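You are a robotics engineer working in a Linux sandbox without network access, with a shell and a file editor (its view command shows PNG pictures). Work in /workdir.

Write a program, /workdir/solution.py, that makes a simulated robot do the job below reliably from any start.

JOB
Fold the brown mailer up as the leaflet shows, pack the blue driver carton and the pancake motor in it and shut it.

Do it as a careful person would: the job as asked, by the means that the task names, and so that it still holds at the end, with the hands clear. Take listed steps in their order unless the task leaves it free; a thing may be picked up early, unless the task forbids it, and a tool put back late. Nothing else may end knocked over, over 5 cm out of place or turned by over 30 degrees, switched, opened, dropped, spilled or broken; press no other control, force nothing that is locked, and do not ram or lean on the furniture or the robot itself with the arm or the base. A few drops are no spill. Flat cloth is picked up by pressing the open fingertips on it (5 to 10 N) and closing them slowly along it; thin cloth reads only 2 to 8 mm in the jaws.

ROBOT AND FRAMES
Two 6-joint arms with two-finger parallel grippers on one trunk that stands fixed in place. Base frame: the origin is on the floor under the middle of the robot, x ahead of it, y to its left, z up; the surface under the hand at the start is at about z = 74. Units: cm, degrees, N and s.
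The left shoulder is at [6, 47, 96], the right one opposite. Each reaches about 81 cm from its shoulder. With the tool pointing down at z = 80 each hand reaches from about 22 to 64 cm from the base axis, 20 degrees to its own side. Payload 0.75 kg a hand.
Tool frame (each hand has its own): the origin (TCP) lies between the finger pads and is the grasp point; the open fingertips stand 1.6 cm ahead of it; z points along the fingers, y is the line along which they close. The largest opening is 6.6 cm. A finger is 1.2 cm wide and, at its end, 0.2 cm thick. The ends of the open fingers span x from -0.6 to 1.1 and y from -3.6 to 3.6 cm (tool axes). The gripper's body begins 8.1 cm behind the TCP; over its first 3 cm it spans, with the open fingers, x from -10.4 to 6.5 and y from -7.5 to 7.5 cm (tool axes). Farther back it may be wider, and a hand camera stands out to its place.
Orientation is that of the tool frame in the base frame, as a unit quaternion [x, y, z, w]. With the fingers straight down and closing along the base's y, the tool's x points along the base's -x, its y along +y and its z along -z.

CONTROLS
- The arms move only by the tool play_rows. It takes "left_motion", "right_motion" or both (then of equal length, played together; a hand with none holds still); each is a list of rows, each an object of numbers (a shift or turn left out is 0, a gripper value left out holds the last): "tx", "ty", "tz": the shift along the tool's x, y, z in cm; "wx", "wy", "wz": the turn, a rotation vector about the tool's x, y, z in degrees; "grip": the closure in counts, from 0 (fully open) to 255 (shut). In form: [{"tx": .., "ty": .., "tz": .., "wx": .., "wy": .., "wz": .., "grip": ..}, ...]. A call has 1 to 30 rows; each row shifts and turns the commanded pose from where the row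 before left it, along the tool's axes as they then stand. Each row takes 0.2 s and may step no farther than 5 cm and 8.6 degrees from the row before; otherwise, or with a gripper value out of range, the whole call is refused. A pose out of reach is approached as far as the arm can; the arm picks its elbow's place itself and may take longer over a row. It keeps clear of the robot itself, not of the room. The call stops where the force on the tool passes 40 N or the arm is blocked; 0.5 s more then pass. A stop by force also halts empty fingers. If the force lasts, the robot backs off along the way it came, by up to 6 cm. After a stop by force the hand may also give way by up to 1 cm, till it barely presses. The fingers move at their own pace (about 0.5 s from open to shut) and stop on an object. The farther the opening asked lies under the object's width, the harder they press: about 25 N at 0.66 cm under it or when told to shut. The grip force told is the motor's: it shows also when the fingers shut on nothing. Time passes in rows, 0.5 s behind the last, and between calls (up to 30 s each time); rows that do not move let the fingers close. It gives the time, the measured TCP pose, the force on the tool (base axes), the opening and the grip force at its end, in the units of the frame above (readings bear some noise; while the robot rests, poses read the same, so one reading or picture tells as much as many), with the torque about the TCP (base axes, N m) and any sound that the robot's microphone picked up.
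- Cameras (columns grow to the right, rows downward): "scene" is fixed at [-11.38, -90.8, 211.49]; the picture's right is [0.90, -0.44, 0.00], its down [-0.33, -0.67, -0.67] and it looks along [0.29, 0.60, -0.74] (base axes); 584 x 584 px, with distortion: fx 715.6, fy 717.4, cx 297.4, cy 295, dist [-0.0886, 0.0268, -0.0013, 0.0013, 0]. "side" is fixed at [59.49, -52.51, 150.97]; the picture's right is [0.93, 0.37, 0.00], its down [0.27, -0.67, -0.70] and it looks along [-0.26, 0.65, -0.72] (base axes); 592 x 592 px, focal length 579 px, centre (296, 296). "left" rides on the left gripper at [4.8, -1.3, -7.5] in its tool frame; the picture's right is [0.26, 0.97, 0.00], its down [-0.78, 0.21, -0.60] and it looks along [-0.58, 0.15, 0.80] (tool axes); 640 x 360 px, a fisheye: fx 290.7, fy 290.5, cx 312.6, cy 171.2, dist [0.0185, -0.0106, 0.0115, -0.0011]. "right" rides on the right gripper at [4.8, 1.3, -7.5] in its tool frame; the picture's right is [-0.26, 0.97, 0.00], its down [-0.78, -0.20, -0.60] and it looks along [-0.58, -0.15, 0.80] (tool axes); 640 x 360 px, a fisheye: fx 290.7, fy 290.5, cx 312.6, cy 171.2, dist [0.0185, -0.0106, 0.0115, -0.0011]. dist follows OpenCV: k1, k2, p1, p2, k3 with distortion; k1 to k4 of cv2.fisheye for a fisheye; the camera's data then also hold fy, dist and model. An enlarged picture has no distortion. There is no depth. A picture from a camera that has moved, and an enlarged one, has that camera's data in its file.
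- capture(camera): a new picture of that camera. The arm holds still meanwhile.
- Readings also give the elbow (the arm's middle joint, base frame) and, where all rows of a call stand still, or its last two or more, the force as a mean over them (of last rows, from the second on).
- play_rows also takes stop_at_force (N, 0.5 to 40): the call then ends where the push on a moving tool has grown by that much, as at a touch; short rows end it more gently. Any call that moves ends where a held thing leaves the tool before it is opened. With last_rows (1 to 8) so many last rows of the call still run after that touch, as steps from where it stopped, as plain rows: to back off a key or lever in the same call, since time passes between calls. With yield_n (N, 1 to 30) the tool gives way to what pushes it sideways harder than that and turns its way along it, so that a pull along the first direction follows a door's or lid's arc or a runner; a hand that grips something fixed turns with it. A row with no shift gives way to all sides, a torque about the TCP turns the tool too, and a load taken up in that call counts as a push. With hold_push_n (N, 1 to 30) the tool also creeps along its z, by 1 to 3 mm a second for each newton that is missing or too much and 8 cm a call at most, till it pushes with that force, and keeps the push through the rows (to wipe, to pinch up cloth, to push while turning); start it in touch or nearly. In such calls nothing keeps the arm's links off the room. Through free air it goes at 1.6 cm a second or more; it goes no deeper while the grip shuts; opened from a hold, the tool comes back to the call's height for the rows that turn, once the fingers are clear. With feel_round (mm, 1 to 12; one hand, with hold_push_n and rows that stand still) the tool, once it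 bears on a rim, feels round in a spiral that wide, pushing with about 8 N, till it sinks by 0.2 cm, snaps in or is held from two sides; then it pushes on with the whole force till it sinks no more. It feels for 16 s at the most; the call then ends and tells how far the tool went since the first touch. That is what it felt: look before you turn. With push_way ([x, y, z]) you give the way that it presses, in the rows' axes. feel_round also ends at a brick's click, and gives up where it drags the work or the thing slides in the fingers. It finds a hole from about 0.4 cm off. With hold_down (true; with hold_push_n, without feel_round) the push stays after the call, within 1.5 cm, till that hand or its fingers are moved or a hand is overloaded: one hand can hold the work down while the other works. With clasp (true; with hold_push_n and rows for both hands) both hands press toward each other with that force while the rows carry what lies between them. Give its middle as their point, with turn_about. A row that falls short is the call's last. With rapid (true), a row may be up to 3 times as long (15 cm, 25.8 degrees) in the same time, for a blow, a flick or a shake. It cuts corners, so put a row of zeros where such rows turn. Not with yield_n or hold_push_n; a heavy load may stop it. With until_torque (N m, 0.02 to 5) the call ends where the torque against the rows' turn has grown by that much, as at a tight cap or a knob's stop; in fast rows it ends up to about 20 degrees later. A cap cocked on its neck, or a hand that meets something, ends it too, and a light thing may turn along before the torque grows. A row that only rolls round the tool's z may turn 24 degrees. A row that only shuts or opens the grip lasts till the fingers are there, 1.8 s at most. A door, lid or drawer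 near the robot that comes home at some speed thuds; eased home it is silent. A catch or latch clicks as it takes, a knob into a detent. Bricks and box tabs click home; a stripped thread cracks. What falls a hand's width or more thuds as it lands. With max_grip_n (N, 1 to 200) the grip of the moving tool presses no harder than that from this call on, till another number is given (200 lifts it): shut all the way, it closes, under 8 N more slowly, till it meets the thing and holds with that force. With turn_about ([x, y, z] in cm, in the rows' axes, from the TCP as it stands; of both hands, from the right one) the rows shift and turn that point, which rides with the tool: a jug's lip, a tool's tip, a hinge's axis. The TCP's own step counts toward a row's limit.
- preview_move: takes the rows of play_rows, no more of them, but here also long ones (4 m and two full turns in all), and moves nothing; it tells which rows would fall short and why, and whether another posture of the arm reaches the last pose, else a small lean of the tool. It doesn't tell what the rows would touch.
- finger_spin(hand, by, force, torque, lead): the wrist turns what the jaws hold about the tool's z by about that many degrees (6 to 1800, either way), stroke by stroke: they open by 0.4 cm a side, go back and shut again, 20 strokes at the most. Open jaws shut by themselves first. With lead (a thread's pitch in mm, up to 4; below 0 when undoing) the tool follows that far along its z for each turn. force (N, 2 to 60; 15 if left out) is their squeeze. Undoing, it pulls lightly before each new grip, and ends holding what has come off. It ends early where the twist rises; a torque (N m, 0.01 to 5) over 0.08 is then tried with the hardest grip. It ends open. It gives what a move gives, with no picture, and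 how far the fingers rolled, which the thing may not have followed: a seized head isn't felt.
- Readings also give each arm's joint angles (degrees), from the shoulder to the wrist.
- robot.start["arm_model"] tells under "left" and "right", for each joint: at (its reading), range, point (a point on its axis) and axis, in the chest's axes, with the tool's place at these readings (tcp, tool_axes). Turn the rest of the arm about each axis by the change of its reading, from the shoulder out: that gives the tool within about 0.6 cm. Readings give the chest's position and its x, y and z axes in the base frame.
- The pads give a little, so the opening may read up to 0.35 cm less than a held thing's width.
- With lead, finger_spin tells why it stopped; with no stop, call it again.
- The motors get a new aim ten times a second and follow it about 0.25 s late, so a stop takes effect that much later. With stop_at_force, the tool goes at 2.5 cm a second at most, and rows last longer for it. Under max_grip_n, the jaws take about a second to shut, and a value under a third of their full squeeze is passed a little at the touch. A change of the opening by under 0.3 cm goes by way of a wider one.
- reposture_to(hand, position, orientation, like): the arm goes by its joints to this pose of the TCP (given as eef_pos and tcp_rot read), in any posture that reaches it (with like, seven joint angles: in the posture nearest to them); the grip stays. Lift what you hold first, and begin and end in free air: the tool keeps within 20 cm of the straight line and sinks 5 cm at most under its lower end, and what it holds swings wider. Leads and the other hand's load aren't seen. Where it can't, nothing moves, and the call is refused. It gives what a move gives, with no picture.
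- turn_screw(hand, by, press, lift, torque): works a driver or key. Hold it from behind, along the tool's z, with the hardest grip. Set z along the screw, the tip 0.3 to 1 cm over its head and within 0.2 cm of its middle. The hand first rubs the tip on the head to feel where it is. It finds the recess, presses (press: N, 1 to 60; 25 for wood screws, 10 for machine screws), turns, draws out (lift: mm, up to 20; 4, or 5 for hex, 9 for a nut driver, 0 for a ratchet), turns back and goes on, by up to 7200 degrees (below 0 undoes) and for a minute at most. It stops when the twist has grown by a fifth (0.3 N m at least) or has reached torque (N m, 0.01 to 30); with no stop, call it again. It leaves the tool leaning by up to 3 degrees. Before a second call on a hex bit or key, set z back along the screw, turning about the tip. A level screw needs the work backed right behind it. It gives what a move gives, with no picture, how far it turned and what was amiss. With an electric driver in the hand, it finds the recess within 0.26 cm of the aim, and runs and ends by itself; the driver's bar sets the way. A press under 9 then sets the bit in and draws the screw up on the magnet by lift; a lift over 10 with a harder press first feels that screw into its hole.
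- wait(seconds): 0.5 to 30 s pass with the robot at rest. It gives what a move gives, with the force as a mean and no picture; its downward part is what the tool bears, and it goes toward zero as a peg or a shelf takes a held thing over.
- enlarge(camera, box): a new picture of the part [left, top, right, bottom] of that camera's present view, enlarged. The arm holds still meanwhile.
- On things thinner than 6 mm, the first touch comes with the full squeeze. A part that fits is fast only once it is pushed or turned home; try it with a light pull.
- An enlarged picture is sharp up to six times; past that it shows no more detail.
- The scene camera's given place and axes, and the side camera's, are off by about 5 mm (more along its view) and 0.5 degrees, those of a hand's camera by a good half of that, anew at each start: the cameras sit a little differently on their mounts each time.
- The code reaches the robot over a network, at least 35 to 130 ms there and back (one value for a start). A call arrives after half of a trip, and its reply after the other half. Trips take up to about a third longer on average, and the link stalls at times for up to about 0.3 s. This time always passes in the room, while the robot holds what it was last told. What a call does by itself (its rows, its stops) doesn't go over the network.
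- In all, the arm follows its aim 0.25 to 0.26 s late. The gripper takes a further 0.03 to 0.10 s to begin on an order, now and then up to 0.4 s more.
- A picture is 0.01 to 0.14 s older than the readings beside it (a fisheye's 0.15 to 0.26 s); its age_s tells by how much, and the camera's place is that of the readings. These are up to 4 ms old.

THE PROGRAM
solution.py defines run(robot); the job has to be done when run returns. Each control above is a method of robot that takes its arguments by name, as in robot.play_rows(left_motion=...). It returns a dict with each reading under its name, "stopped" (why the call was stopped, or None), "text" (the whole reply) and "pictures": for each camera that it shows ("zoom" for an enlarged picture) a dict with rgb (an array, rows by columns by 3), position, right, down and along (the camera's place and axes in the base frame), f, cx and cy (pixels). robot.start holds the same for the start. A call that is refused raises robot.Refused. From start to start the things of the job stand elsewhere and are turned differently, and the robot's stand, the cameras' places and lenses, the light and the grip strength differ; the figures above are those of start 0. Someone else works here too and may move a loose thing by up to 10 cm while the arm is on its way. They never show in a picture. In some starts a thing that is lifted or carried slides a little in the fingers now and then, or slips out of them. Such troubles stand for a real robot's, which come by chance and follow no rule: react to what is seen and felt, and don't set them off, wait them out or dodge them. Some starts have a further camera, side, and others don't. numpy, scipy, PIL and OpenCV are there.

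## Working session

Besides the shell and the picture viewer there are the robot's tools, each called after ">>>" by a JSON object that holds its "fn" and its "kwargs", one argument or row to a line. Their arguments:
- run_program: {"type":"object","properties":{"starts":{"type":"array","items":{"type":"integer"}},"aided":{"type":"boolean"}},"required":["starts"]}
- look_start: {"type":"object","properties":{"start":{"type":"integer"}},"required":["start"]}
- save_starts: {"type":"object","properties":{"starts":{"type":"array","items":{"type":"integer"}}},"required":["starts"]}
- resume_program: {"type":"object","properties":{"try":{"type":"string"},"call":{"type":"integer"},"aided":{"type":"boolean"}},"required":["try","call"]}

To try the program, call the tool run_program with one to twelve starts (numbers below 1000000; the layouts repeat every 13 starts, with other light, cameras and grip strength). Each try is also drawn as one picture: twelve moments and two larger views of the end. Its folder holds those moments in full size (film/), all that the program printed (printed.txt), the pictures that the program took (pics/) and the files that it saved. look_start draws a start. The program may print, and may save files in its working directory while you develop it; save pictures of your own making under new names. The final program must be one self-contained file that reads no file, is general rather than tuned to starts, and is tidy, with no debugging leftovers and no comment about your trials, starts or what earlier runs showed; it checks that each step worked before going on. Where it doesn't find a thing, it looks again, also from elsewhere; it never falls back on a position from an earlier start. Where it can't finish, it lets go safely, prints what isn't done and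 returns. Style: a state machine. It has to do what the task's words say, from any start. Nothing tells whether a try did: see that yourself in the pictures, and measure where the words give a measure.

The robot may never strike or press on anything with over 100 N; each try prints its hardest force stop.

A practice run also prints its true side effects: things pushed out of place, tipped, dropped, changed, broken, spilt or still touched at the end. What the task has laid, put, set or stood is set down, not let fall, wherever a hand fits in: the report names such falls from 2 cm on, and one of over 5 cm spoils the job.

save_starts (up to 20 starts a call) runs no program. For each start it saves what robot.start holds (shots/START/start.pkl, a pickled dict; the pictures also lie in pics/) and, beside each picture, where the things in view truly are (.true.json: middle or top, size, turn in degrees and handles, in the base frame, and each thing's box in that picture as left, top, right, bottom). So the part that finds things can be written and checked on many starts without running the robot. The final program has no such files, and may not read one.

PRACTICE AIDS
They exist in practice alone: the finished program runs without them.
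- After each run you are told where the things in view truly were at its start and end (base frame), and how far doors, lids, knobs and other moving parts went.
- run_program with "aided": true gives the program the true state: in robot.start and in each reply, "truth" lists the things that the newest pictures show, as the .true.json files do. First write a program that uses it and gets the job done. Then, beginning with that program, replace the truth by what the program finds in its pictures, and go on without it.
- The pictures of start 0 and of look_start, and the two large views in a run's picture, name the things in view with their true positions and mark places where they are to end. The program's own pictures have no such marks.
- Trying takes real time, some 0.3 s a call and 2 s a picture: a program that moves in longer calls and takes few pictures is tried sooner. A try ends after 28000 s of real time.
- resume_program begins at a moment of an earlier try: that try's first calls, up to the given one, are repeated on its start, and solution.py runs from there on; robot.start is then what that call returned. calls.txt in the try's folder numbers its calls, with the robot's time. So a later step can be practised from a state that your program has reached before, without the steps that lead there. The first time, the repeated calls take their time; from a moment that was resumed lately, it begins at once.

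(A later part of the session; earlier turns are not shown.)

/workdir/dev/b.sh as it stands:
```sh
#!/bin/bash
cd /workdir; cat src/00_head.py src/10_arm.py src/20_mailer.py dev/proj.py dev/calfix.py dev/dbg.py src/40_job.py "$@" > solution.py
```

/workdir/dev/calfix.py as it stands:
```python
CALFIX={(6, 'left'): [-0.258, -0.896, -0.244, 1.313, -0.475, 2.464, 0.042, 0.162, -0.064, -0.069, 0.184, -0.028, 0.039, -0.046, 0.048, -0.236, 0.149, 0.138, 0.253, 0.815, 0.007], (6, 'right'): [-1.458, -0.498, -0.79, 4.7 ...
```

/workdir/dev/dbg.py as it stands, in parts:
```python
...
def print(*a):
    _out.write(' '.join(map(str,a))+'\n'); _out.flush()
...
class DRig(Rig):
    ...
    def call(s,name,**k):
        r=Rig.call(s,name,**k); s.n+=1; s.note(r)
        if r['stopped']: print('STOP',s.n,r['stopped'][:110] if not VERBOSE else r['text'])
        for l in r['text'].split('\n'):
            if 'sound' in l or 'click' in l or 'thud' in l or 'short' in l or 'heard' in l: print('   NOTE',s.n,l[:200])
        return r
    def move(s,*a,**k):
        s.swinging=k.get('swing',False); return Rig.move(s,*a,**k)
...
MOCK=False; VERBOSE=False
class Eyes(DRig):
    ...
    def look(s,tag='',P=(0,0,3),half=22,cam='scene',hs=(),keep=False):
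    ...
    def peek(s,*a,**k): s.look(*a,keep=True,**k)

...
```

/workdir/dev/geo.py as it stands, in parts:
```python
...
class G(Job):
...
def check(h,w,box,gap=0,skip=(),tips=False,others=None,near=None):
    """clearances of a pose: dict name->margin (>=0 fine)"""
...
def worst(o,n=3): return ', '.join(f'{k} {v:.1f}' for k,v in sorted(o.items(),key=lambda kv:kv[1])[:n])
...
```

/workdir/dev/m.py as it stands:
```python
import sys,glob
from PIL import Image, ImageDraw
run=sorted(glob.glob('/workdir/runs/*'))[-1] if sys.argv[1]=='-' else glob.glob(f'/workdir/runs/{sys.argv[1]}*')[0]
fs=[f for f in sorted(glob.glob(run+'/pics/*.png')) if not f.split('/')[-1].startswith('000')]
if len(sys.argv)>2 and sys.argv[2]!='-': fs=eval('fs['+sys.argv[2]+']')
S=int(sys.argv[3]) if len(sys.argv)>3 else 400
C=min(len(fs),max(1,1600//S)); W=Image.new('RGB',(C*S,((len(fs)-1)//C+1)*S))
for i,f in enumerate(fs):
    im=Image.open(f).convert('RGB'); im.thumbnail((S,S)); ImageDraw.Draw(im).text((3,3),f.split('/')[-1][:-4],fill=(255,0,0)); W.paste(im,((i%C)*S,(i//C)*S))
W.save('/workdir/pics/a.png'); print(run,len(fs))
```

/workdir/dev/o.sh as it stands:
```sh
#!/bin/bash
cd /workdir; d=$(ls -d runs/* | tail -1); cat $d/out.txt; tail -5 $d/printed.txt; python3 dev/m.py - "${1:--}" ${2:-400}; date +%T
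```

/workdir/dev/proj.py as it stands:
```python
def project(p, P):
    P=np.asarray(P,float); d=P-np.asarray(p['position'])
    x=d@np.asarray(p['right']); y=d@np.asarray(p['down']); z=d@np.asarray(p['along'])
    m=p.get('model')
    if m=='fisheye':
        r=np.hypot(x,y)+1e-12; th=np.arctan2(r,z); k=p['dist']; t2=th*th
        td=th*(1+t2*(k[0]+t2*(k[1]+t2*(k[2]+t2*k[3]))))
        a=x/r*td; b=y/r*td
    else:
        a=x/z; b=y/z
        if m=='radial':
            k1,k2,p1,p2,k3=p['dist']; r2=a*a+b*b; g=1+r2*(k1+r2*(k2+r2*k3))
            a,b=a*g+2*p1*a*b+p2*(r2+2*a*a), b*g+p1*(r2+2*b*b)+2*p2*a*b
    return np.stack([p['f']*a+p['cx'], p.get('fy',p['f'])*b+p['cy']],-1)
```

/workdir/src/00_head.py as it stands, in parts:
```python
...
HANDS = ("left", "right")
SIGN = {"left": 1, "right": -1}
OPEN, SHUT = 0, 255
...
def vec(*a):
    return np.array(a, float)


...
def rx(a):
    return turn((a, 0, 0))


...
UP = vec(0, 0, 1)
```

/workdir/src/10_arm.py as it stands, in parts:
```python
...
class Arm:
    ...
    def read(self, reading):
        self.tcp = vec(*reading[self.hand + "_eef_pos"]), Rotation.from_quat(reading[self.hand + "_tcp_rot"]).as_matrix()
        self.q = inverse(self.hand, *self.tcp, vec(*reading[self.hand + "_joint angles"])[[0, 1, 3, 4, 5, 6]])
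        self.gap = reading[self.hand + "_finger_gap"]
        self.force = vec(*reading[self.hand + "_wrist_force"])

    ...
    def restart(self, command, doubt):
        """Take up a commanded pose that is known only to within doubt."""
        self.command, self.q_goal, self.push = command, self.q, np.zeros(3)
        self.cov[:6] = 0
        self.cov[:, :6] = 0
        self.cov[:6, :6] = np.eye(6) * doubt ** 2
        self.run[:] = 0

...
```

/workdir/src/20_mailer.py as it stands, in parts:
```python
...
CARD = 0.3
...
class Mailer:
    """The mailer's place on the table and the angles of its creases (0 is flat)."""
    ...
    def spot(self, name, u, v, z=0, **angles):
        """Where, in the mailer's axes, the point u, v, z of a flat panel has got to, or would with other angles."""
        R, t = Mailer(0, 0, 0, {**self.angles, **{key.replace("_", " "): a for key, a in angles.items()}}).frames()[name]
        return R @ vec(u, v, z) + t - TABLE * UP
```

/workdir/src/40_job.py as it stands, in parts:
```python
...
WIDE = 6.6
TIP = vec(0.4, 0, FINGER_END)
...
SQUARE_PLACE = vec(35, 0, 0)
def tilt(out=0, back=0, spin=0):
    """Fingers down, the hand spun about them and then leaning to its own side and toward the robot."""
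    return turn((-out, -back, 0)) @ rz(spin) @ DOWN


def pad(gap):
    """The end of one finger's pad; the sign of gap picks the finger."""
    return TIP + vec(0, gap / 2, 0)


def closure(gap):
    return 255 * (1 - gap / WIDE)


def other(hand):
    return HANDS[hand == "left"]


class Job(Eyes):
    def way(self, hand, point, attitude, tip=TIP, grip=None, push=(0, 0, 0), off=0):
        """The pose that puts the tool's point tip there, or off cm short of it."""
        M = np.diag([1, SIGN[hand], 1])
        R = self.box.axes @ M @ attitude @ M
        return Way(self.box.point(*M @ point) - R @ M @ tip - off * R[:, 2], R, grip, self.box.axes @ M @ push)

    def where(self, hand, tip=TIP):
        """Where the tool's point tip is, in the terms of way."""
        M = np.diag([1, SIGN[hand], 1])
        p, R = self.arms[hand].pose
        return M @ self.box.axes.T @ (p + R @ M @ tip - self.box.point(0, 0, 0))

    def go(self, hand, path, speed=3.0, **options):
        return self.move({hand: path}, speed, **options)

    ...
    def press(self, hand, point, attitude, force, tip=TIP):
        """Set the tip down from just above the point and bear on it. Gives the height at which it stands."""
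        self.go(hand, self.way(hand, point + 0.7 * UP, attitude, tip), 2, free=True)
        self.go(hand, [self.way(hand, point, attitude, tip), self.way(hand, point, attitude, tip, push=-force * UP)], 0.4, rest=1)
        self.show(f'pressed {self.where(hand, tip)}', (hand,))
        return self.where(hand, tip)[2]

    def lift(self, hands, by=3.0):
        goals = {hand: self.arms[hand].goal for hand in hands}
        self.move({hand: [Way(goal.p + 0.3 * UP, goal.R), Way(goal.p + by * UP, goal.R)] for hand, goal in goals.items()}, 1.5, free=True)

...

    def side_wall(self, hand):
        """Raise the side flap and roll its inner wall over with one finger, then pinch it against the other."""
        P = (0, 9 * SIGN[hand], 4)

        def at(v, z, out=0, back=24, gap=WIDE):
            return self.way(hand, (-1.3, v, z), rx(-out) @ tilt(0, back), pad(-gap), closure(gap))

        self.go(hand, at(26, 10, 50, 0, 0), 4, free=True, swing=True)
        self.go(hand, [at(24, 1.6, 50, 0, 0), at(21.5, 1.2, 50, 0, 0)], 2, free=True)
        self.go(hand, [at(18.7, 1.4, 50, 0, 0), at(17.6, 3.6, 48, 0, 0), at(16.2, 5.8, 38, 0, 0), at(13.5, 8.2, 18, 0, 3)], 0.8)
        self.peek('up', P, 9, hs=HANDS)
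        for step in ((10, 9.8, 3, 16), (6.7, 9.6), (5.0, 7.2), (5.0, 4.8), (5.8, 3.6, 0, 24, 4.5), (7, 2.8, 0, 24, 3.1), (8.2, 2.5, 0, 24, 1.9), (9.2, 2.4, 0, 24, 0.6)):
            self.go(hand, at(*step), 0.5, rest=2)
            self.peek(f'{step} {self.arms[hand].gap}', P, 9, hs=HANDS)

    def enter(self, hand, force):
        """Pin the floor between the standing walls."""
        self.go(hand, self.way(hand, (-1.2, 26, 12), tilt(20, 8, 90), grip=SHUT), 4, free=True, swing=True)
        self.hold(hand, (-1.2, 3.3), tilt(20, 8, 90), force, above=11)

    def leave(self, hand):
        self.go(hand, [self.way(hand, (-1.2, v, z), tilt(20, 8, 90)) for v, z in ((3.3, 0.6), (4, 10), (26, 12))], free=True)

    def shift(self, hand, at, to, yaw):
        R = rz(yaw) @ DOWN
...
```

View /workdir/pics/a.png

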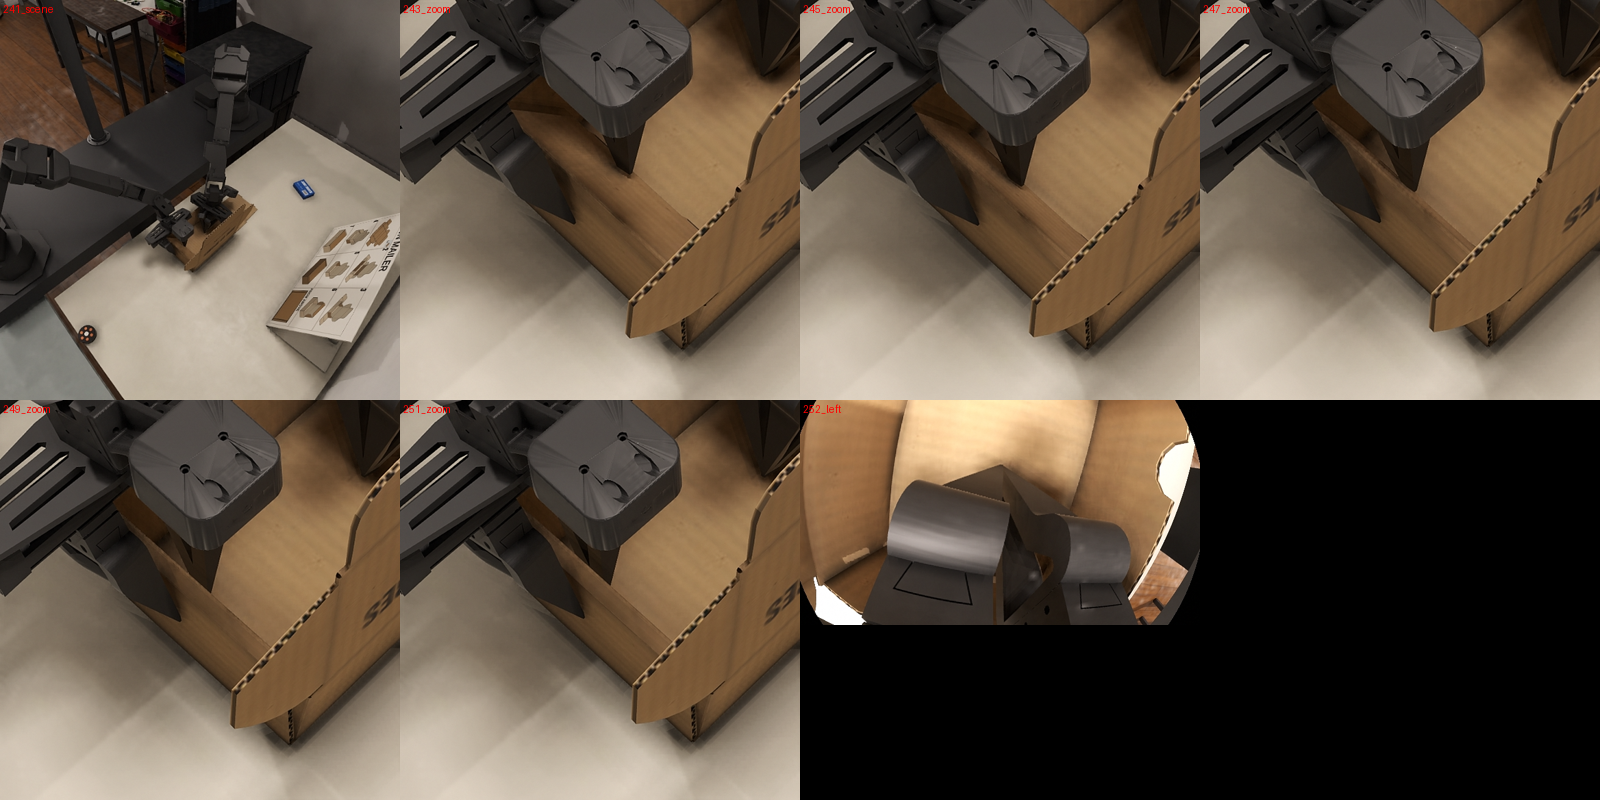

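```bash
cd /workdir && cat > dev/r.py <<'EOF'

def run(robot):
    j=Job(robot); j.look('start',(0,-9,3),10); self=j; hand='right'
    P = (0, 9 * SIGN[hand], 4)
    for a in j.arms.values(): a.restart(a.tcp,1.0)
    c=j.where(hand); print(c)
    def at(out=0,f=0,dz=0):
        return self.way(hand, c+dz*UP, rx(-out) @ tilt(0, 24), TIP, SHUT, push=(0,0,-f))
    j.call('wait',seconds=8); j.peek(f'waited {self.arms[hand].gap}',P,9,hs=HANDS)
    for step in ((0,10),(0,20),(-10,20),(10,20),(-10,20),(0,20),(0,28,-.3)):
        try: self.go(hand, at(*step), 0.5, rest=4)
        except Trouble: pass
        self.peek(f'{step} {self.arms[hand].gap}', P, 9, hs=HANDS)
EOF
dev/b.sh dev/r.py
```

```text
(no output)
```

>>> {"fn": "resume_program", "kwargs": {
  "try": "063_start7",
  "call": 203,
  "aided": true
}}

```text
start 7: the program ran to its end; ended at 403 s after 17 calls; force stops 0; side effects: spares box right side is still touched; spares box right inner is still touched; picture: runs/064_start7/film.png
truly, at the start (base frame, cm): brown mailer middle [30.1, 9.2, 74.1], turned -80.0 degrees; blue driver carton middle [46.9, 43.0, 74.9], turned -20.0 degrees; brown mailer inside top [30.5, 9.3, 74.3], turned -80.0 degrees; pancake motor middle [35.3, -25.2, 74.9], turned -84.0 degrees; brown mailer left lid wing middle [45.8, 23.3, 74.1], turned to 0.0 degrees (shut 90.0, open 0.0); brown mailer right outer wall middle [32.4, -3.6, 74.1], turned to -0.0 degrees (shut 90.0, open 0.0); brown mailer right front ear middle [23.5, -4.3, 74.1], turned to -0.0 degrees (shut 90.0, open 0.0); brown mailer right wall top middle [33.0, -7.0, 74.1], turned to 0.0 degrees (shut 90.0, open 0.0); brown mailer left back ear middle [36.7, 22.7, 74.1], turned to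 0.0 degrees (shut 90.0, open 0.0); brown mailer right inner wall middle [33.7, -10.4, 74.1], turned to 0.0 degrees (shut 90.0, open 0.0); brown mailer front wall middle [21.2, 7.6, 74.1], turned to 0.0 degrees (shut 90.0, open 0.0); brown mailer right back ear middle [41.0, -1.1, 74.1], turned to 0.0 degrees (shut 90.0, open 0.0); brown mailer left inner wall middle [26.5, 28.8, 74.1], turned to 0.0 degrees (shut 90.0, open 0.0); brown mailer left wall top middle [27.2, 25.4, 74.1], turned to 0.0 degrees (shut 90.0, open 0.0); brown mailer back wall middle [39.0, 10.8, 74.1], turned to -0.0 degrees (shut 90.0, open 0.0); brown mailer left outer wall middle [27.8, 22.0, 74.1], turned to -0.0 degrees (shut 90.0, open 0.0)
truly, at the end (base frame, cm): brown mailer middle [35.1, 1.3, 74.1], turned -89.0 degrees; blue driver carton middle [46.9, 43.0, 74.9], turned -20.0 degrees; brown mailer inside top [35.5, 1.3, 74.3], turned -89.0 degrees; pancake motor middle [35.1, -42.9, 74.9], turned -84.0 degrees; brown mailer right inner wall middle [35.3, -7.9, 77.7], turned to 119.4 degrees (shut 90.0, open 0.0); brown mailer right outer wall middle [35.3, -8.5, 77.3], turned to 90.4 degrees (shut 90.0, open 0.0); brown mailer right front ear middle [31.6, -8.3, 77.5], turned to 90.0 degrees (shut 90.0, open 0.0); brown mailer right wall top middle [35.3, -8.2, 80.6], turned to 60.2 degrees (shut 90.0, open 0.0); brown mailer right back ear middle [39.0, -8.1, 77.5], turned to 90.0 degrees (shut 90.0, open 0.0); brown mailer front wall middle [28.8, 1.1, 77.2], turned to 82.1 degrees (shut 90.0, open 0.0); brown mailer left front ear middle [31.1, 10.7, 77.5], turned to 89.3 degrees (shut 90.0, open 0.0); brown mailer left back ear middle [38.6, 11.0, 77.5], turned to 86.2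 degrees (shut 90.0, open 0.0); brown mailer back wall middle [41.4, 1.4, 77.3], turned to 82.1 degrees (shut 90.0, open 0.0); brown mailer left outer wall middle [34.8, 14.3, 74.2], turned to 0.0 degrees (shut 90.0, open 0.0); brown mailer right lid wing middle [42.5, -9.6, 86.2], turned to 1.4 degrees (shut 90.0, open 0.0); brown mailer left wall top middle [34.7, 17.7, 74.2], turned to -0.1 degrees (shut 90.0, open 0.0)
truly, parts that move: brown mailer left lid wing turns from 90 (shut) to 0 (open) degrees: 0 at the start, 0 to 0 on the way, 0 at the end; brown mailer right outer wall turns from 90 (shut) to 0 (open) degrees: -0 at the start, -0 to 90.4 on the way, 90.4 at the end; brown mailer right front ear turns from 90 (shut) to 0 (open) degrees: -0 at the start, -0 to 90 on the way, 90 at the end; brown mailer right wall top turns from 90 (shut) to 0 (open) degrees: 0 at the start, 0 to 61 on the way, 60.2 at the end; brown mailer left back ear turns from 90 (shut) to 0 (open) degrees: 0 at the start, 0 to 86.3 on the way, 86.2 at the end; brown mailer right inner wall turns from 90 (shut) to 0 (open) degrees: 0 at the start, 0 to 127.2 on the way, 119.4 at the end; brown mailer front wall turns from 90 (shut) to 0 (open) degrees: 0 at the start, 0 to 82.1 on the way, 82.1 at the end; brown mailer right back ear turns from 90 (shut) to 0 (open) degrees: 0 at the start, 0 to 90 on the way, 90 at the end
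```

```bash
cd /workdir && dev/o.sh - 400
```

```text
[1 378s] start | box [35.5, 1.4, 74.2] 2.0 t0 B=80.7 F=80.7 Lbe=86.2 Lfe=89.4 lid=4.2 Rfe=89.9 Ri=123.1 Ro=90.4 Rt=49.6
[-1.2   9.24  3.27]
[3 387s] waited 0.82 | l e=[0.05 0.02 0.02] F=[0 1 1] | r e=[ 0.04 -0.    0.03] F=[ 0  0 -2] | box [35.6, 1.6, 74.2] 2.0 t0 B=81.7 F=81.7 Lbe=86.2 Lfe=89.3 Rbe=89.9 Rfe=89.9 Ri=120.8 Ro=90.4 Rt=58.7
[5 389s] (0, 10) 0.82 | l e=[ 0.   -0.03  0.04] F=[-1  1  1] | r e=[-0.04 -0.05  0.09] F=[-3 -7  0] | box [35.5, 1.6, 74.2] 1.0 t0 B=81.8 F=81.7 Lbe=86.2 Lfe=89.3 Lo=0.8 Rbe=89.9 Rfe=89.9 Ri=120.0 Ro=90.4 Rt=59.6
[7 391s] (0, 20) 0.82 | l e=[-0.01 -0.03  0.04] F=[0 1 1] | r e=[-0.07 -0.09 -0.06] F=[ 0 -2  9] | box [35.6, 1.5, 74.2] 1.0 t0 B=81.8 F=81.8 Lbe=86.2 Lfe=89.3 Lo=0.7 Rbe=90.0 Rfe=90.0 Ri=119.7 Ro=90.4 Rt=59.9
[9 393s] (-10, 20) 0.99 | l e=[-0.01 -0.03  0.04] F=[-1  0  1] | r e=[-0.05 -0.19 -0.1 ] F=[ 0 -7  8] | box [35.6, 1.5, 74.1] 1.0 t0 B=81.9 F=81.9 Lbe=86.2 Lfe=89.3 Lo=0.7 Rbe=90.0 Rfe=90.0 Ri=118.8 Ro=90.4 Rt=60.8
[11 396s] (10, 20) 1.0 | l e=[ 0.03 -0.11  0.18] F=[0 1 4] | r e=[-0.38 -0.3  -0.22] F=[ 4 10  1] | box [35.3, 1.2, 74.3] 1.0 t1 B=82.0 F=81.9 Lbe=86.2 Lfe=89.3 Rbe=89.9 Rfe=89.9 Ri=119.9 Ro=90.4 Rt=59.3
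[13 398s] (-10, 20) 0.99 | l e=[-0.07 -0.19  0.18] F=[0 0 1] | r e=[-0.21 -0.32 -0.31] F=[-4 -9  6] | box [35.4, 1.4, 74.2] 1.0 t0 B=82.1 F=82.0 Lbe=86.2 Lfe=89.3 lid=4.1 Rbe=90.0 Rfe=90.0 Ri=118.6 Ro=90.4 Rt=61.0
[15 400s] (0, 20) 0.83 | l e=[-0.07 -0.17  0.17] F=[0 1 1] | r e=[-0.41 -0.39 -0.37] F=[4 8 0] | box [35.1, 1.3, 74.3] 1.0 t1 B=82.1 F=82.0 Lbe=86.2 Lfe=89.3 Rbe=89.9 Rfe=89.9 Ri=119.9 Ro=90.4 Rt=59.7
[17 402s] (0, 28, -0.3) 0.82 | l e=[-0.08 -0.16  0.15] F=[0 0 0] | r e=[-0.42 -0.35 -0.11] F=[-2  1 22] | box [35.1, 1.3, 74.1] 1.0 t0 B=82.1 F=82.1 Lbe=86.2 Lfe=89.3 Rbe=90.0 Rfe=90.0 Ri=119.4 Ro=90.4 Rt=60.2
/workdir/runs/064_start7 10
23:15:31
```

```bash
cd /workdir && cat > dev/s2.py <<'EOF'
exec(open('/workdir/dev/geo.py').read())
import itertools
res=[]
ang={f'{a}_{b}_ear':90 for a in HANDS for b in ('front','back')}
g=G(SQUARE_PLACE,back=88,front=88,lid=4,right_inner=120,right_top=60,right_outer=90,**ang)
wr=g.way('right',(-1.2,9.45,3.2),tilt(0,24)); _,_,PR=check('right',wr,g.box,gap=.8)
for name,pts in (('strip',[(u,-9.3,7) for u in (2,3.3,4.5)]),('foot',[(u,-8.7,.5) for u in (0,1.5,3)])):
  res=[]
  for p,out,back,spin in itertools.product(pts,(25,35,45,60,72),(0,10,20,30),(-90,-45,0,45,90,135,180)):
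    w=g.way('left',p,tilt(out,back,spin))
    o,q,P=check('left',w,g.box,others=PR,skip=('right top','right inner','right outer'))
    res.append((round(min(o.values()),2),p,out,back,spin,worst(o),q.round()))
  print(name)
  for r in sorted(res,key=lambda r:-r[0])[:6]: print(r)
EOF
time python3 dev/s2.py
```

```text
strip
(np.float64(-0.4), (2, -9.3, 7), 60, 0, 45, 'back -0.4, lid -0.4, tuck -0.4', array([50., 48., 83., 97., 34., 14.]))
(np.float64(-0.4), (2, -9.3, 7), 72, 0, 45, 'back -0.4, lid -0.4, left wing -0.4', array([ 49.,  52.,  86., 117.,  45.,  -6.]))
(np.float64(-0.4), (3.3, -9.3, 7), 60, 0, 45, 'lid -0.4, tuck -0.4, left wing -0.4', array([49., 50., 81., 94., 35., 17.]))
(np.float64(-0.4), (3.3, -9.3, 7), 72, 0, 45, 'back -0.4, lid -0.4, left wing -0.4', array([ 48.,  53.,  83., 115.,  45.,  -4.]))
(np.float64(-0.4), (3.3, -9.3, 7), 72, 0, 180, 'lid -0.4, left wing -0.4, back -0.3', array([ 48.,  52.,  85., 116.,  45., 130.]))
(np.float64(-0.4), (3.3, -9.3, 7), 72, 10, 180, 'lid -0.4, hands -0.2, front -0.1', array([ 51.,  51.,  90., 132.,  41., 112.]))
foot
(np.float64(-0.4), (3, -8.7, 0.5), 45, 0, 0, 'back -0.4, lid -0.4, tuck -0.4', array([51., 55., 72., 63., 30.,  0.]))
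(np.float64(-0.4), (3, -8.7, 0.5), 45, 0, 90, 'back -0.4, lid -0.4, left back ear -0.4', array([51., 55., 74., 65., 29., 88.]))
(np.float64(-0.49), (3, -8.7, 0.5), 35, 0, 0, 'hands -0.5, back -0.4, lid -0.4', array([53., 56., 64., 36., 36., 28.]))
(np.float64(-0.51), (3, -8.7, 0.5), 45, 10, 90, 'table -0.5, floor -0.4, front -0.4', array([55., 52., 81., 79., 17., 73.]))
(np.float64(-0.67), (1.5, -8.7, 0.5), 45, 0, 0, 'hands -0.7, lid -0.4, back -0.1', array([53., 54., 76., 66., 28., -2.]))
(np.float64(-0.67), (1.5, -8.7, 0.5), 45, 10, 90, 'hands -0.7, table -0.5, floor -0.4', array([56., 51., 83., 84., 15., 68.]))
real	0m50.923s
user	0m50.061s
sys	0m0.192s
```

```bash
cd /workdir && cat > dev/r.py <<'EOF'

def run(robot):
    j=Job(robot); j.look('start',(0,-9,3),10); self=j; hand='right'
    P = (0, 9 * SIGN[hand], 4)
    for a in j.arms.values(): a.restart(a.tcp,1.0)
    j.lift(['left'],3); j.leave('left')
    j.go('left',j.way('left',(0,-1,9),tilt(30,8,-90),grip=OPEN),4,free=True,swing=True)
    j.peek('left cam',cam='left')
    c=j.arms['left']; r=j.call('enlarge',camera='left',box=[220,40,420,240])
    for g in (1.2,1.6,2.4,4):
        j.call('play_rows',right_motion=[{'grip':int(closure(g))}]*3)
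        self.peek(f'{g} {self.arms[hand].gap}', P, 9, hs=HANDS)
        j.peek('left cam',cam='left')
EOF
dev/b.sh dev/r.py
```

```text
(no output)
```

>>> {"fn": "resume_program", "kwargs": {
  "try": "064_start7",
  "call": 220,
  "aided": true
}}

```text
start 7: the program ran to its end; ended at 427 s after 18 calls; force stops 0; side effects: spares box right side is still touched; spares box right inner is still touched; picture: runs/065_start7/film.png
truly, at the start (base frame, cm): brown mailer middle [30.1, 9.2, 74.1], turned -80.0 degrees; blue driver carton middle [46.9, 43.0, 74.9], turned -20.0 degrees; brown mailer inside top [30.5, 9.3, 74.3], turned -80.0 degrees; pancake motor middle [35.3, -25.2, 74.9], turned -84.0 degrees; brown mailer left lid wing middle [45.8, 23.3, 74.1], turned to 0.0 degrees (shut 90.0, open 0.0); brown mailer right outer wall middle [32.4, -3.6, 74.1], turned to -0.0 degrees (shut 90.0, open 0.0); brown mailer right front ear middle [23.5, -4.3, 74.1], turned to -0.0 degrees (shut 90.0, open 0.0); brown mailer right wall top middle [33.0, -7.0, 74.1], turned to 0.0 degrees (shut 90.0, open 0.0); brown mailer left back ear middle [36.7, 22.7, 74.1], turned to 0.0 degrees (shut 90.0, open 0.0); brown mailer right inner wall middle [33.7, -10.4, 74.1], turned to 0.0 degrees (shut 90.0, open 0.0); brown mailer front wall middle [21.2, 7.6, 74.1], turned to 0.0 degrees (shut 90.0, open 0.0); brown mailer right back ear middle [41.0, -1.1, 74.1], turned to 0.0 degrees (shut 90.0, open 0.0); brown mailer left inner wall middle [26.5, 28.8, 74.1], turned to 0.0 degrees (shut 90.0, open 0.0); brown mailer left wall top middle [27.2, 25.4, 74.1], turned to 0.0 degrees (shut 90.0, open 0.0); brown mailer back wall middle [39.0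, 10.8, 74.1], turned to -0.0 degrees (shut 90.0, open 0.0); brown mailer left outer wall middle [27.8, 22.0, 74.1], turned to -0.0 degrees (shut 90.0, open 0.0)
truly, at the end (base frame, cm): brown mailer middle [34.6, -1.2, 74.1], turned -88.0 degrees; blue driver carton middle [46.9, 43.0, 74.9], turned -20.0 degrees; brown mailer inside top [35.0, -1.2, 74.3], turned -88.0 degrees; pancake motor middle [35.1, -42.9, 74.9], turned -84.0 degrees; brown mailer right inner wall middle [34.9, -9.0, 78.3], turned to 102.8 degrees (shut 90.0, open 0.0); brown mailer right outer wall middle [35.0, -11.1, 77.3], turned to 88.2 degrees (shut 90.0, open 0.0); brown mailer right front ear middle [31.2, -10.8, 77.5], turned to 89.2 degrees (shut 90.0, open 0.0); brown mailer right wall top middle [34.9, -11.0, 80.7], turned to 45.7 degrees (shut 90.0, open 0.0); brown mailer right back ear middle [38.7, -10.6, 77.5], turned to 89.2 degrees (shut 90.0, open 0.0); brown mailer lid middle [41.9, -0.9, 86.1], turned to 3.6 degrees (shut 90.0, open 0.0); brown mailer front wall middle [28.3, -1.4, 77.2], turned to 81.7 degrees (shut 90.0, open 0.0); brown mailer back wall middle [41.0, -1.0, 77.3], turned to 81.7 degrees (shut 90.0, open 0.0); brown mailer left back ear middle [38.0, 8.6, 77.5], turned to 86.0 degrees (shut 90.0, open 0.0); brown mailer left front ear middle [30.6, 8.2, 77.5], turned to 89.1 degrees (shut 90.0, open 0.0); brown mailer left lid wing middle [41.5, 10.1, 86.2], turned to 0.9 degrees (shut 90.0, open 0.0); brown mailer tuck flap middle [42.6, -0.9, 94.6], turned to 0.3 degrees (shut 90.0, open 0.0)
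truly, parts that move: brown mailer left lid wing turns from 90 (shut) to 0 (open) degrees: 0 at the start, 0 to 0.9 on the way, 0.9 at the end; brown mailer right outer wall turns from 90 (shut) to 0 (open) degrees: -0 at the start, -0 to 90.4 on the way, 88.2 at the end; brown mailer right front ear turns from 90 (shut) to 0 (open) degrees: -0 at the start, -0 to 90 on the way, 89.2 at the end; brown mailer right wall top turns from 90 (shut) to 0 (open) degrees: 0 at the start, 0 to 61 on the way, 45.7 at the end; brown mailer left back ear turns from 90 (shut) to 0 (open) degrees: 0 at the start, 0 to 86.2 on the way, 86 at the end; brown mailer right inner wall turns from 90 (shut) to 0 (open) degrees: 0 at the start, 0 to 123.1 on the way, 102.8 at the end; brown mailer front wall turns from 90 (shut) to 0 (open) degrees: 0 at the start, 0 to 82.2 on the way, 81.7 at the end; brown mailer right back ear turns from 90 (shut) to 0 (open) degrees: 0 at the start, 0 to 90 on the way, 89.2 at the end
```

```bash
cd /workdir && dev/o.sh - 400
```

```text
[1 402s] start | box [35.1, 1.2, 74.1] 1.0 t0 B=82.1 F=82.1 Lbe=86.2 Lfe=89.3 Rbe=90.0 Rfe=90.0 Ri=119.4 Ro=90.4 Rt=60.2
[5 415s] left cam | box [35.1, 1.2, 74.1] 1.0 t0 B=82.2 F=82.2 Lbe=86.2 lid=4.1 Rbe=90.0 Rfe=90.0 Ri=118.7 Ro=90.4 Rt=60.9
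[8 417s] 1.2 1.5 | l e=[0.21 0.07 0.1 ] F=[-3  4  2] | r e=[-0.4  -0.88 -1.64] F=[ 0 -3  3] | box [34.9, 0.0, 74.1] 2.0 t0 B=81.9 F=82.0 Lbe=86.1 lid=3.7 Rbe=89.8 Rfe=89.8 Ri=118.4 Ro=90.2 Rt=55.4
[9 417s] left cam | box [34.9, 0.2, 74.1] 2.0 t0 B=81.9 F=82.0 Lbe=86.0 lid=3.7 Rbe=89.9 Rfe=89.9 Ri=120.8 Ro=90.4 Rt=56.1
[11 419s] 1.6 1.61 | l e=[0.2  0.06 0.09] F=[-3  3  2] | r e=[-0.39 -0.9  -1.66] F=[1 0 4] | box [34.9, 0.0, 74.1] 2.0 t0 B=81.9 F=81.9 Lbe=86.0 lid=3.7 Rbe=89.7 Rfe=89.7 Ri=118.1 Ro=90.1 Rt=54.8
[12 419s] left cam | box [34.9, 0.0, 74.1] 2.0 t0 B=81.9 F=81.9 Lbe=86.0 lid=3.7 Rbe=89.7 Rfe=89.7 Ri=118.1 Ro=90.1 Rt=54.8
[14 426s] 2.4 2.44 | l e=[0.21 0.01 0.09] F=[-2  2  2] | r e=[-0.42 -0.96 -1.75] F=[-1  0  3] | box [34.9, -0.5, 74.1] 2.0 t0 B=81.8 F=81.9 Lbe=86.0 lid=3.6 Rbe=89.5 Rfe=89.5 Ri=113.6 Ro=89.6 Rt=51.4
[15 426s] left cam | box [34.9, -0.5, 74.1] 2.0 t0 B=81.8 F=81.9 Lbe=86.0 lid=3.6 Rbe=89.5 Rfe=89.5 Ri=113.6 Ro=89.6 Rt=51.4
[17 427s] 4 4.07 | l e=[ 0.2  -0.01  0.09] F=[-2  3  1] | r e=[-0.49 -1.   -1.79] F=[-1 -1  2] | box [34.6, -1.2, 74.1] 2.0 t0 B=81.7 F=81.7 Lbe=86.0 lid=3.6 Rbe=89.2 Rfe=89.2 Ri=102.8 Ro=88.2 Rt=45.7
[18 427s] left cam | box [34.6, -1.2, 74.1] 2.0 t0 B=81.7 F=81.7 Lbe=86.0 lid=3.6 Rbe=89.2 Rfe=89.2 Ri=102.8 Ro=88.2 Rt=45.7
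/workdir/runs/065_start7 12
23:19:34
```

View /workdir/pics/a.png

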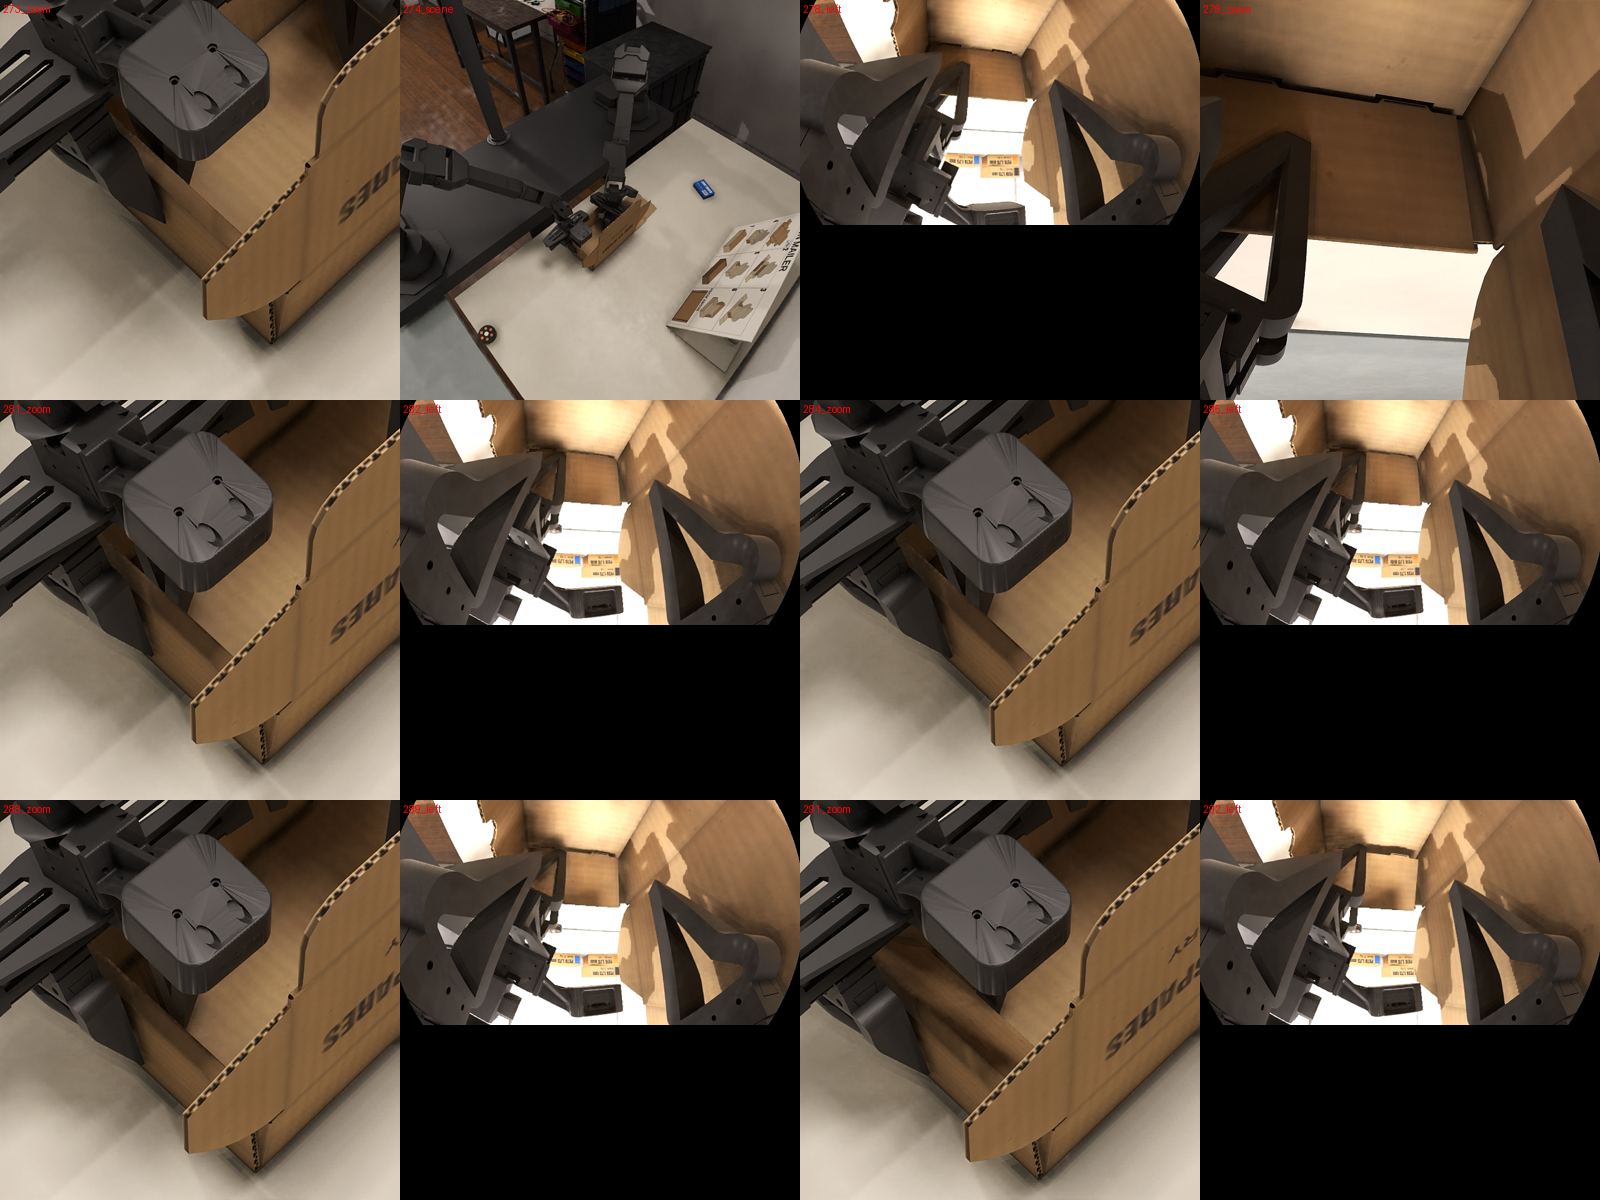

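```bash
cd /workdir && python3 - <<'EOF'
s=open('src/40_job.py').read()
a=s.index('    def side_wall'); b=s.index('    def enter')
new='''    def side_wall(self, hand):
        """Raise the side flap and roll its inner wall over with one finger, then pinch it against the other."""
        P = (0, 9 * SIGN[hand], 4)

        def at(v, z, out=0, back=24, gap=WIDE, push=(0, 0, 0)):
            return self.way(hand, (-1.3, v, z), rx(-out) @ tilt(0, back), pad(-gap), closure(gap), push)

        def on(outer, top, inner, r, force, *pose):
            point, ahead = (self.box.spot("left inner", 0, 16.82 + r, z, left_outer=outer, left_top=top, left_inner=inner) for z in (-0.2, 0.8))
            return at(*point[1:], *pose, push=force * (ahead - point))

        self.go(hand, at(26, 10, 50, 0, 0), 4, free=True, swing=True)
        self.go(hand, [at(24, 1.6, 50, 0, 0), at(21.5, 1.2, 50, 0, 0)], 2, free=True)
        self.go(hand, [at(18.7, 1.4, 50, 0, 0), on(30, 5, 34, 3.4, 2, 48, 0, 0), on(55, 5, 34, 2.6, 2, 38, 0, 0), on(78, 5, 34, 2, 2, 18, 0, 3)], 0.8)
        self.peek('up', P, 9, hs=HANDS)
        for step in ((93, 9, 43, 1.6, 4, 5, 16), (94, 18, 52, 1.6, 8), (94, 35, 52, 1.7, 8), (94, 55, 52, 2, 8), (93, 72, 52, 2.5, 8), (92, 75, 62, 3.3, 6, 0, 24, 4.5),
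                     (91, 75, 80, 4, 5, 0, 24, 2.9), (90, 78, 95, 4, 5, 0, 24, 1.6), (90, 90, 90, 4, 0, 0, 24, 0)):
            try:
                self.go(hand, on(*step), 0.4, rest=3)
            except Trouble:
                pass
            self.peek(f'{step} {self.arms[hand].gap}', P, 9, hs=HANDS)

'''
open('src/40_job.py','w').write(s[:a]+new+s[b:])
EOF
cat > dev/r.py <<'EOF'

def run(robot):
    j=Job(robot); j.look('start',(0,0,3),10)
    if MOCK:
        j.box=Mailer(35,0,0,{'front':88,'back':88,'lid':4,'right inner':26,**{f'{a} {b} ear':88 for a in HANDS for b in ('front','back')}})
        j.move({'left':j.way('left',(-1.2,2,1),tilt(20,4,90),grip=SHUT),'right':j.way('right',(0,27,7),tilt(8,0,12))},swing=True)
    j.lift(['left'],2); j.go('left',j.way('left',(-1.2,3.3,2),tilt(20,8,90)),free=True)
    j.press('left',vec(-1.2,3.3,CARD),tilt(20,8,90),15)
    j.moving={'right outer','right top','right inner'}
    j.side_wall('right')
    j.call('wait',seconds=5); j.peek('waited',(0,-9,4),9,hs=HANDS)
EOF
dev/b.sh dev/r.py; python3 dev/mock.py -v | grep -v '^\[' | tail -13
```

```text
6 side_wall:700 [  9  14 135  73  52 -50] 
7 side_wall:701 [ 18  33 131  94  47 -69] 
8 side_wall:702 [ 45  21 107  20  40  31] 
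9 side_wall:707 [ 57  22 106 -17  39  69] 
10 side_wall:707 [ 62  24 105 -32  43  84] 
11 side_wall:707 [ 62  26 105 -32  43  85] 
12 side_wall:707 [ 62  27 104 -33  42  86] 
13 side_wall:707 [ 62  29 104 -33  41  87] 
14 side_wall:707 [ 63  31 102 -34  41  88] 
15 side_wall:707 [ 63  33 101 -35  40  89] 
16 side_wall:707 [ 63  33 103 -35  39  90] r fingers-front 0.5; r fingers-right front ear 0.5
17 side_wall:707 [ 63  34 102 -35  39  90] r fingers-front 0.4; r fingers-right front ear 0.0
time 44 calls 18
```

>>> {"fn": "resume_program", "kwargs": {
  "try": "061_start7",
  "call": 176,
  "aided": true
}}

```text
start 7: the program ran to its end; ended at 387 s after 29 calls; force stops 1, the hardest at 40 N; side effects: spares box is still touched; spares box right side is still touched; spares box right roll is still touched; spares box right inner is still touched; picture: runs/066_start7/film.png
truly, at the start (base frame, cm): brown mailer middle [30.1, 9.2, 74.1], turned -80.0 degrees; blue driver carton middle [46.9, 43.0, 74.9], turned -20.0 degrees; brown mailer inside top [30.5, 9.3, 74.3], turned -80.0 degrees; pancake motor middle [35.3, -25.2, 74.9], turned -84.0 degrees; brown mailer left lid wing middle [45.8, 23.3, 74.1], turned to 0.0 degrees (shut 90.0, open 0.0); brown mailer right outer wall middle [32.4, -3.6, 74.1], turned to -0.0 degrees (shut 90.0, open 0.0); brown mailer right front ear middle [23.5, -4.3, 74.1], turned to -0.0 degrees (shut 90.0, open 0.0); brown mailer right wall top middle [33.0, -7.0, 74.1], turned to 0.0 degrees (shut 90.0, open 0.0); brown mailer left back ear middle [36.7, 22.7, 74.1], turned to 0.0 degrees (shut 90.0, open 0.0); brown mailer right inner wall middle [33.7, -10.4, 74.1], turned to 0.0 degrees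 (shut 90.0, open 0.0); brown mailer front wall middle [21.2, 7.6, 74.1], turned to 0.0 degrees (shut 90.0, open 0.0); brown mailer right back ear middle [41.0, -1.1, 74.1], turned to 0.0 degrees (shut 90.0, open 0.0); brown mailer left inner wall middle [26.5, 28.8, 74.1], turned to 0.0 degrees (shut 90.0, open 0.0); brown mailer left wall top middle [27.2, 25.4, 74.1], turned to 0.0 degrees (shut 90.0, open 0.0); brown mailer back wall middle [39.0, 10.8, 74.1], turned to -0.0 degrees (shut 90.0, open 0.0); brown mailer left outer wall middle [27.8, 22.0, 74.1], turned to -0.0 degrees (shut 90.0, open 0.0)
truly, at the end (base frame, cm): brown mailer middle [35.8, 1.9, 74.1], turned -89.0 degrees; blue driver carton middle [46.9, 43.0, 74.9], turned -20.0 degrees; brown mailer inside top [36.2, 1.9, 74.3], turned -89.0 degrees; pancake motor middle [35.1, -42.9, 74.9], turned -84.0 degrees; brown mailer right wall top middle [36.0, -7.8, 80.8], turned to -0.4 degrees (shut 90.0, open 0.0); brown mailer right inner wall middle [35.9, -5.1, 79.6], turned to 118.1 degrees (shut 90.0, open 0.0); brown mailer right outer wall middle [36.0, -7.9, 77.3], turned to 91.3 degrees (shut 90.0, open 0.0); brown mailer right front ear middle [32.1, -7.4, 77.6], turned to 95.8 degrees (shut 90.0, open 0.0); brown mailer front wall middle [29.3, 1.7, 77.2], turned to 79.1 degrees (shut 90.0, open 0.0); brown mailer right back ear middle [39.6, -6.6, 77.3], turned to 110.3 degrees (shut 90.0, open 0.0); brown mailer left front ear middle [31.6, 11.3, 77.6], turned to 89.4 degrees (shut 90.0, open 0.0); brown mailer left back ear middle [39.0, 11.6, 77.3], turned to 86.3 degrees (shut 90.0, open 0.0); brown mailer back wall middle [41.9, 2.0, 77.3], turned to 85.9 degrees (shut 90.0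, open 0.0); brown mailer right lid wing middle [42.3, -9.0, 86.2], turned to 1.4 degrees (shut 90.0, open 0.0); brown mailer left outer wall middle [35.5, 14.9, 74.2], turned to 0.1 degrees (shut 90.0, open 0.0); brown mailer lid middle [42.1, 2.0, 86.2], turned to 3.6 degrees (shut 90.0, open 0.0)
truly, parts that move: brown mailer left lid wing turns from 90 (shut) to 0 (open) degrees: 0 at the start, 0 to 1 on the way, 1 at the end; brown mailer right outer wall turns from 90 (shut) to 0 (open) degrees: -0 at the start, -0 to 92.4 on the way, 91.3 at the end; brown mailer right front ear turns from 90 (shut) to 0 (open) degrees: -0 at the start, -0 to 101.9 on the way, 95.8 at the end; brown mailer right wall top turns from 90 (shut) to 0 (open) degrees: 0 at the start, -0.4 to 16.6 on the way, -0.4 at the end; brown mailer left back ear turns from 90 (shut) to 0 (open) degrees: 0 at the start, 0 to 86.4 on the way, 86.3 at the end; brown mailer right inner wall turns from 90 (shut) to 0 (open) degrees: 0 at the start, 0 to 118.1 on the way, 118.1 at the end; brown mailer front wall turns from 90 (shut) to 0 (open) degrees: 0 at the start, 0 to 92.3 on the way, 79.1 at the end; brown mailer right back ear turns from 90 (shut) to 0 (open) degrees: 0 at the start, 0 to 127.7 on the way, 110.3 at the end
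```

```bash
cd /workdir && dev/o.sh - 400 | sed -E 's/\| l e=[^|]*//'
```

```text
[1 346s] start | box [35.4, 1.1, 74.1] 1.0 t0 B=78.4 F=79.5 Lbe=86.3 Lfe=89.5 lid=4.4 Rbe=88.8 Rfe=90.5 Ri=25.4 Rw=1.5 Rt=0.9
[5 352s] pressed [-1.12  3.24  0.5 ] 
[9 362s] up | r e=[0.09 0.08 0.13] F=[-5 -7  4] | box [35.2, 1.5, 74.1] 1.0 t0 B=76.9 F=79.4 Lbe=86.3 Lfe=89.4 Rbe=88.8 Rfe=90.5 Ri=57.6 Ro=62.5 Rt=12.7
[11 364s] (93, 9, 43, 1.6, 4, 5, 16) 6.57 | r e=[0.05 0.22 0.04] F=[-2 -4  3] | box [35.2, 1.5, 74.1] 1.0 t0 B=76.9 F=79.4 Lbe=86.3 Lfe=89.4 Rbe=88.8 Rfe=90.5 Ri=73.4 Ro=75.7 Rt=12.6
[13 366s] (94, 18, 52, 1.6, 8) 6.58 | r e=[-0.05 -0.1  -0.58] F=[-2 -7  4] | box [35.2, 1.5, 74.1] 1.0 t0 B=76.9 F=79.4 Lbe=86.3 Lfe=89.4 Rbe=88.8 Rfe=90.5 Ri=95.1 Ro=74.5 Rt=12.1
[15 368s] (94, 35, 52, 1.7, 8) 6.61 | r e=[-0.08 -0.09 -0.34] F=[-2 -5  7] | box [35.2, 1.5, 74.1] 1.0 t0 B=77.3 F=79.4 Lbe=86.3 Lfe=89.4 Rbe=96.5 Rfe=90.5 Ri=98.4 Ro=78.4 Rt=11.6
[17 370s] (94, 55, 52, 2, 8) 6.62 | r e=[-0.06  0.37  0.16] F=[-3 -1 13] | box [35.3, 1.5, 74.1] 1.0 t0 B=80.2 F=79.4 Lbe=86.3 Lfe=89.4 Rbe=113.8 Rfe=90.5 Ri=98.5 Ro=86.4 Rt=10.8
[19 372s] (93, 72, 52, 2.5, 8) 6.62 | r e=[-0.1   0.82  0.8 ] F=[-3  2 16] | box [35.3, 1.5, 74.1] 1.0 t0 B=84.2 F=79.3 Lbe=86.3 Lfe=89.4 Rbe=127.0 Rfe=100.7 Ri=98.9 Ro=92.1 Rt=10.0
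[21 374s] (92, 75, 62, 3.3, 6, 0, 24, 4.5) 4.45 | r e=[-0.09  0.83  1.73] F=[-10 -11  27] | box [35.3, 1.5, 74.1] 1.0 t0 B=85.4 F=79.2 Lbe=86.3 Lfe=89.4 lid=4.2 Rbe=127.7 Rfe=101.8 Ri=93.3 Ro=92.3 Rt=16.6
STOP 22 stopped in row 5 (right hand): the force on the tool passed its limit at 40 N (the readings are from after the
[23 376s] (91, 75, 80, 4, 5, 0, 24, 2.9) 3.84 | r e=[0. 0. 0.] F=[ 1  0 -2] | box [35.3, 1.4, 74.1] 1.0 t0 B=84.4 F=79.1 Lbe=86.3 Lfe=89.4 lid=3.6 Rbe=121.7 Rfe=98.2 Ri=105.7 Ro=91.7 Rt=4.6
[25 379s] (90, 78, 95, 4, 5, 0, 24, 1.6) 3.39 | r e=[0.06 1.54 3.19] F=[-8 -4 32] | box [35.3, 1.4, 74.1] 1.0 t0 B=84.9 F=79.1 Lbe=86.3 Lfe=89.4 lid=3.6 Rbe=118.9 Rfe=99.9 Ri=112.1 Ro=92.0
[27 380s] (90, 90, 90, 4, 0, 0, 24, 0) 3.37 | r e=[0.47 1.54 3.36] F=[ -9 -12  28] | box [35.7, 1.8, 74.1] 1.0 t0 B=85.1 F=79.1 Lbe=86.3 Lfe=89.4 lid=3.6 Rbe=116.9 Rfe=98.8 Ri=113.1 Ro=91.8
[29 386s] waited | r e=[0.57 1.41 3.33] F=[ -9 -12  29] | box [35.7, 1.9, 74.1] 1.0 t0 B=85.9 F=79.1 Lbe=86.3 Lfe=89.4 lid=3.6 Rbe=110.4 Rfe=95.9 Ri=118.0 Ro=91.4
/workdir/runs/066_start7 13
23:28:12
```

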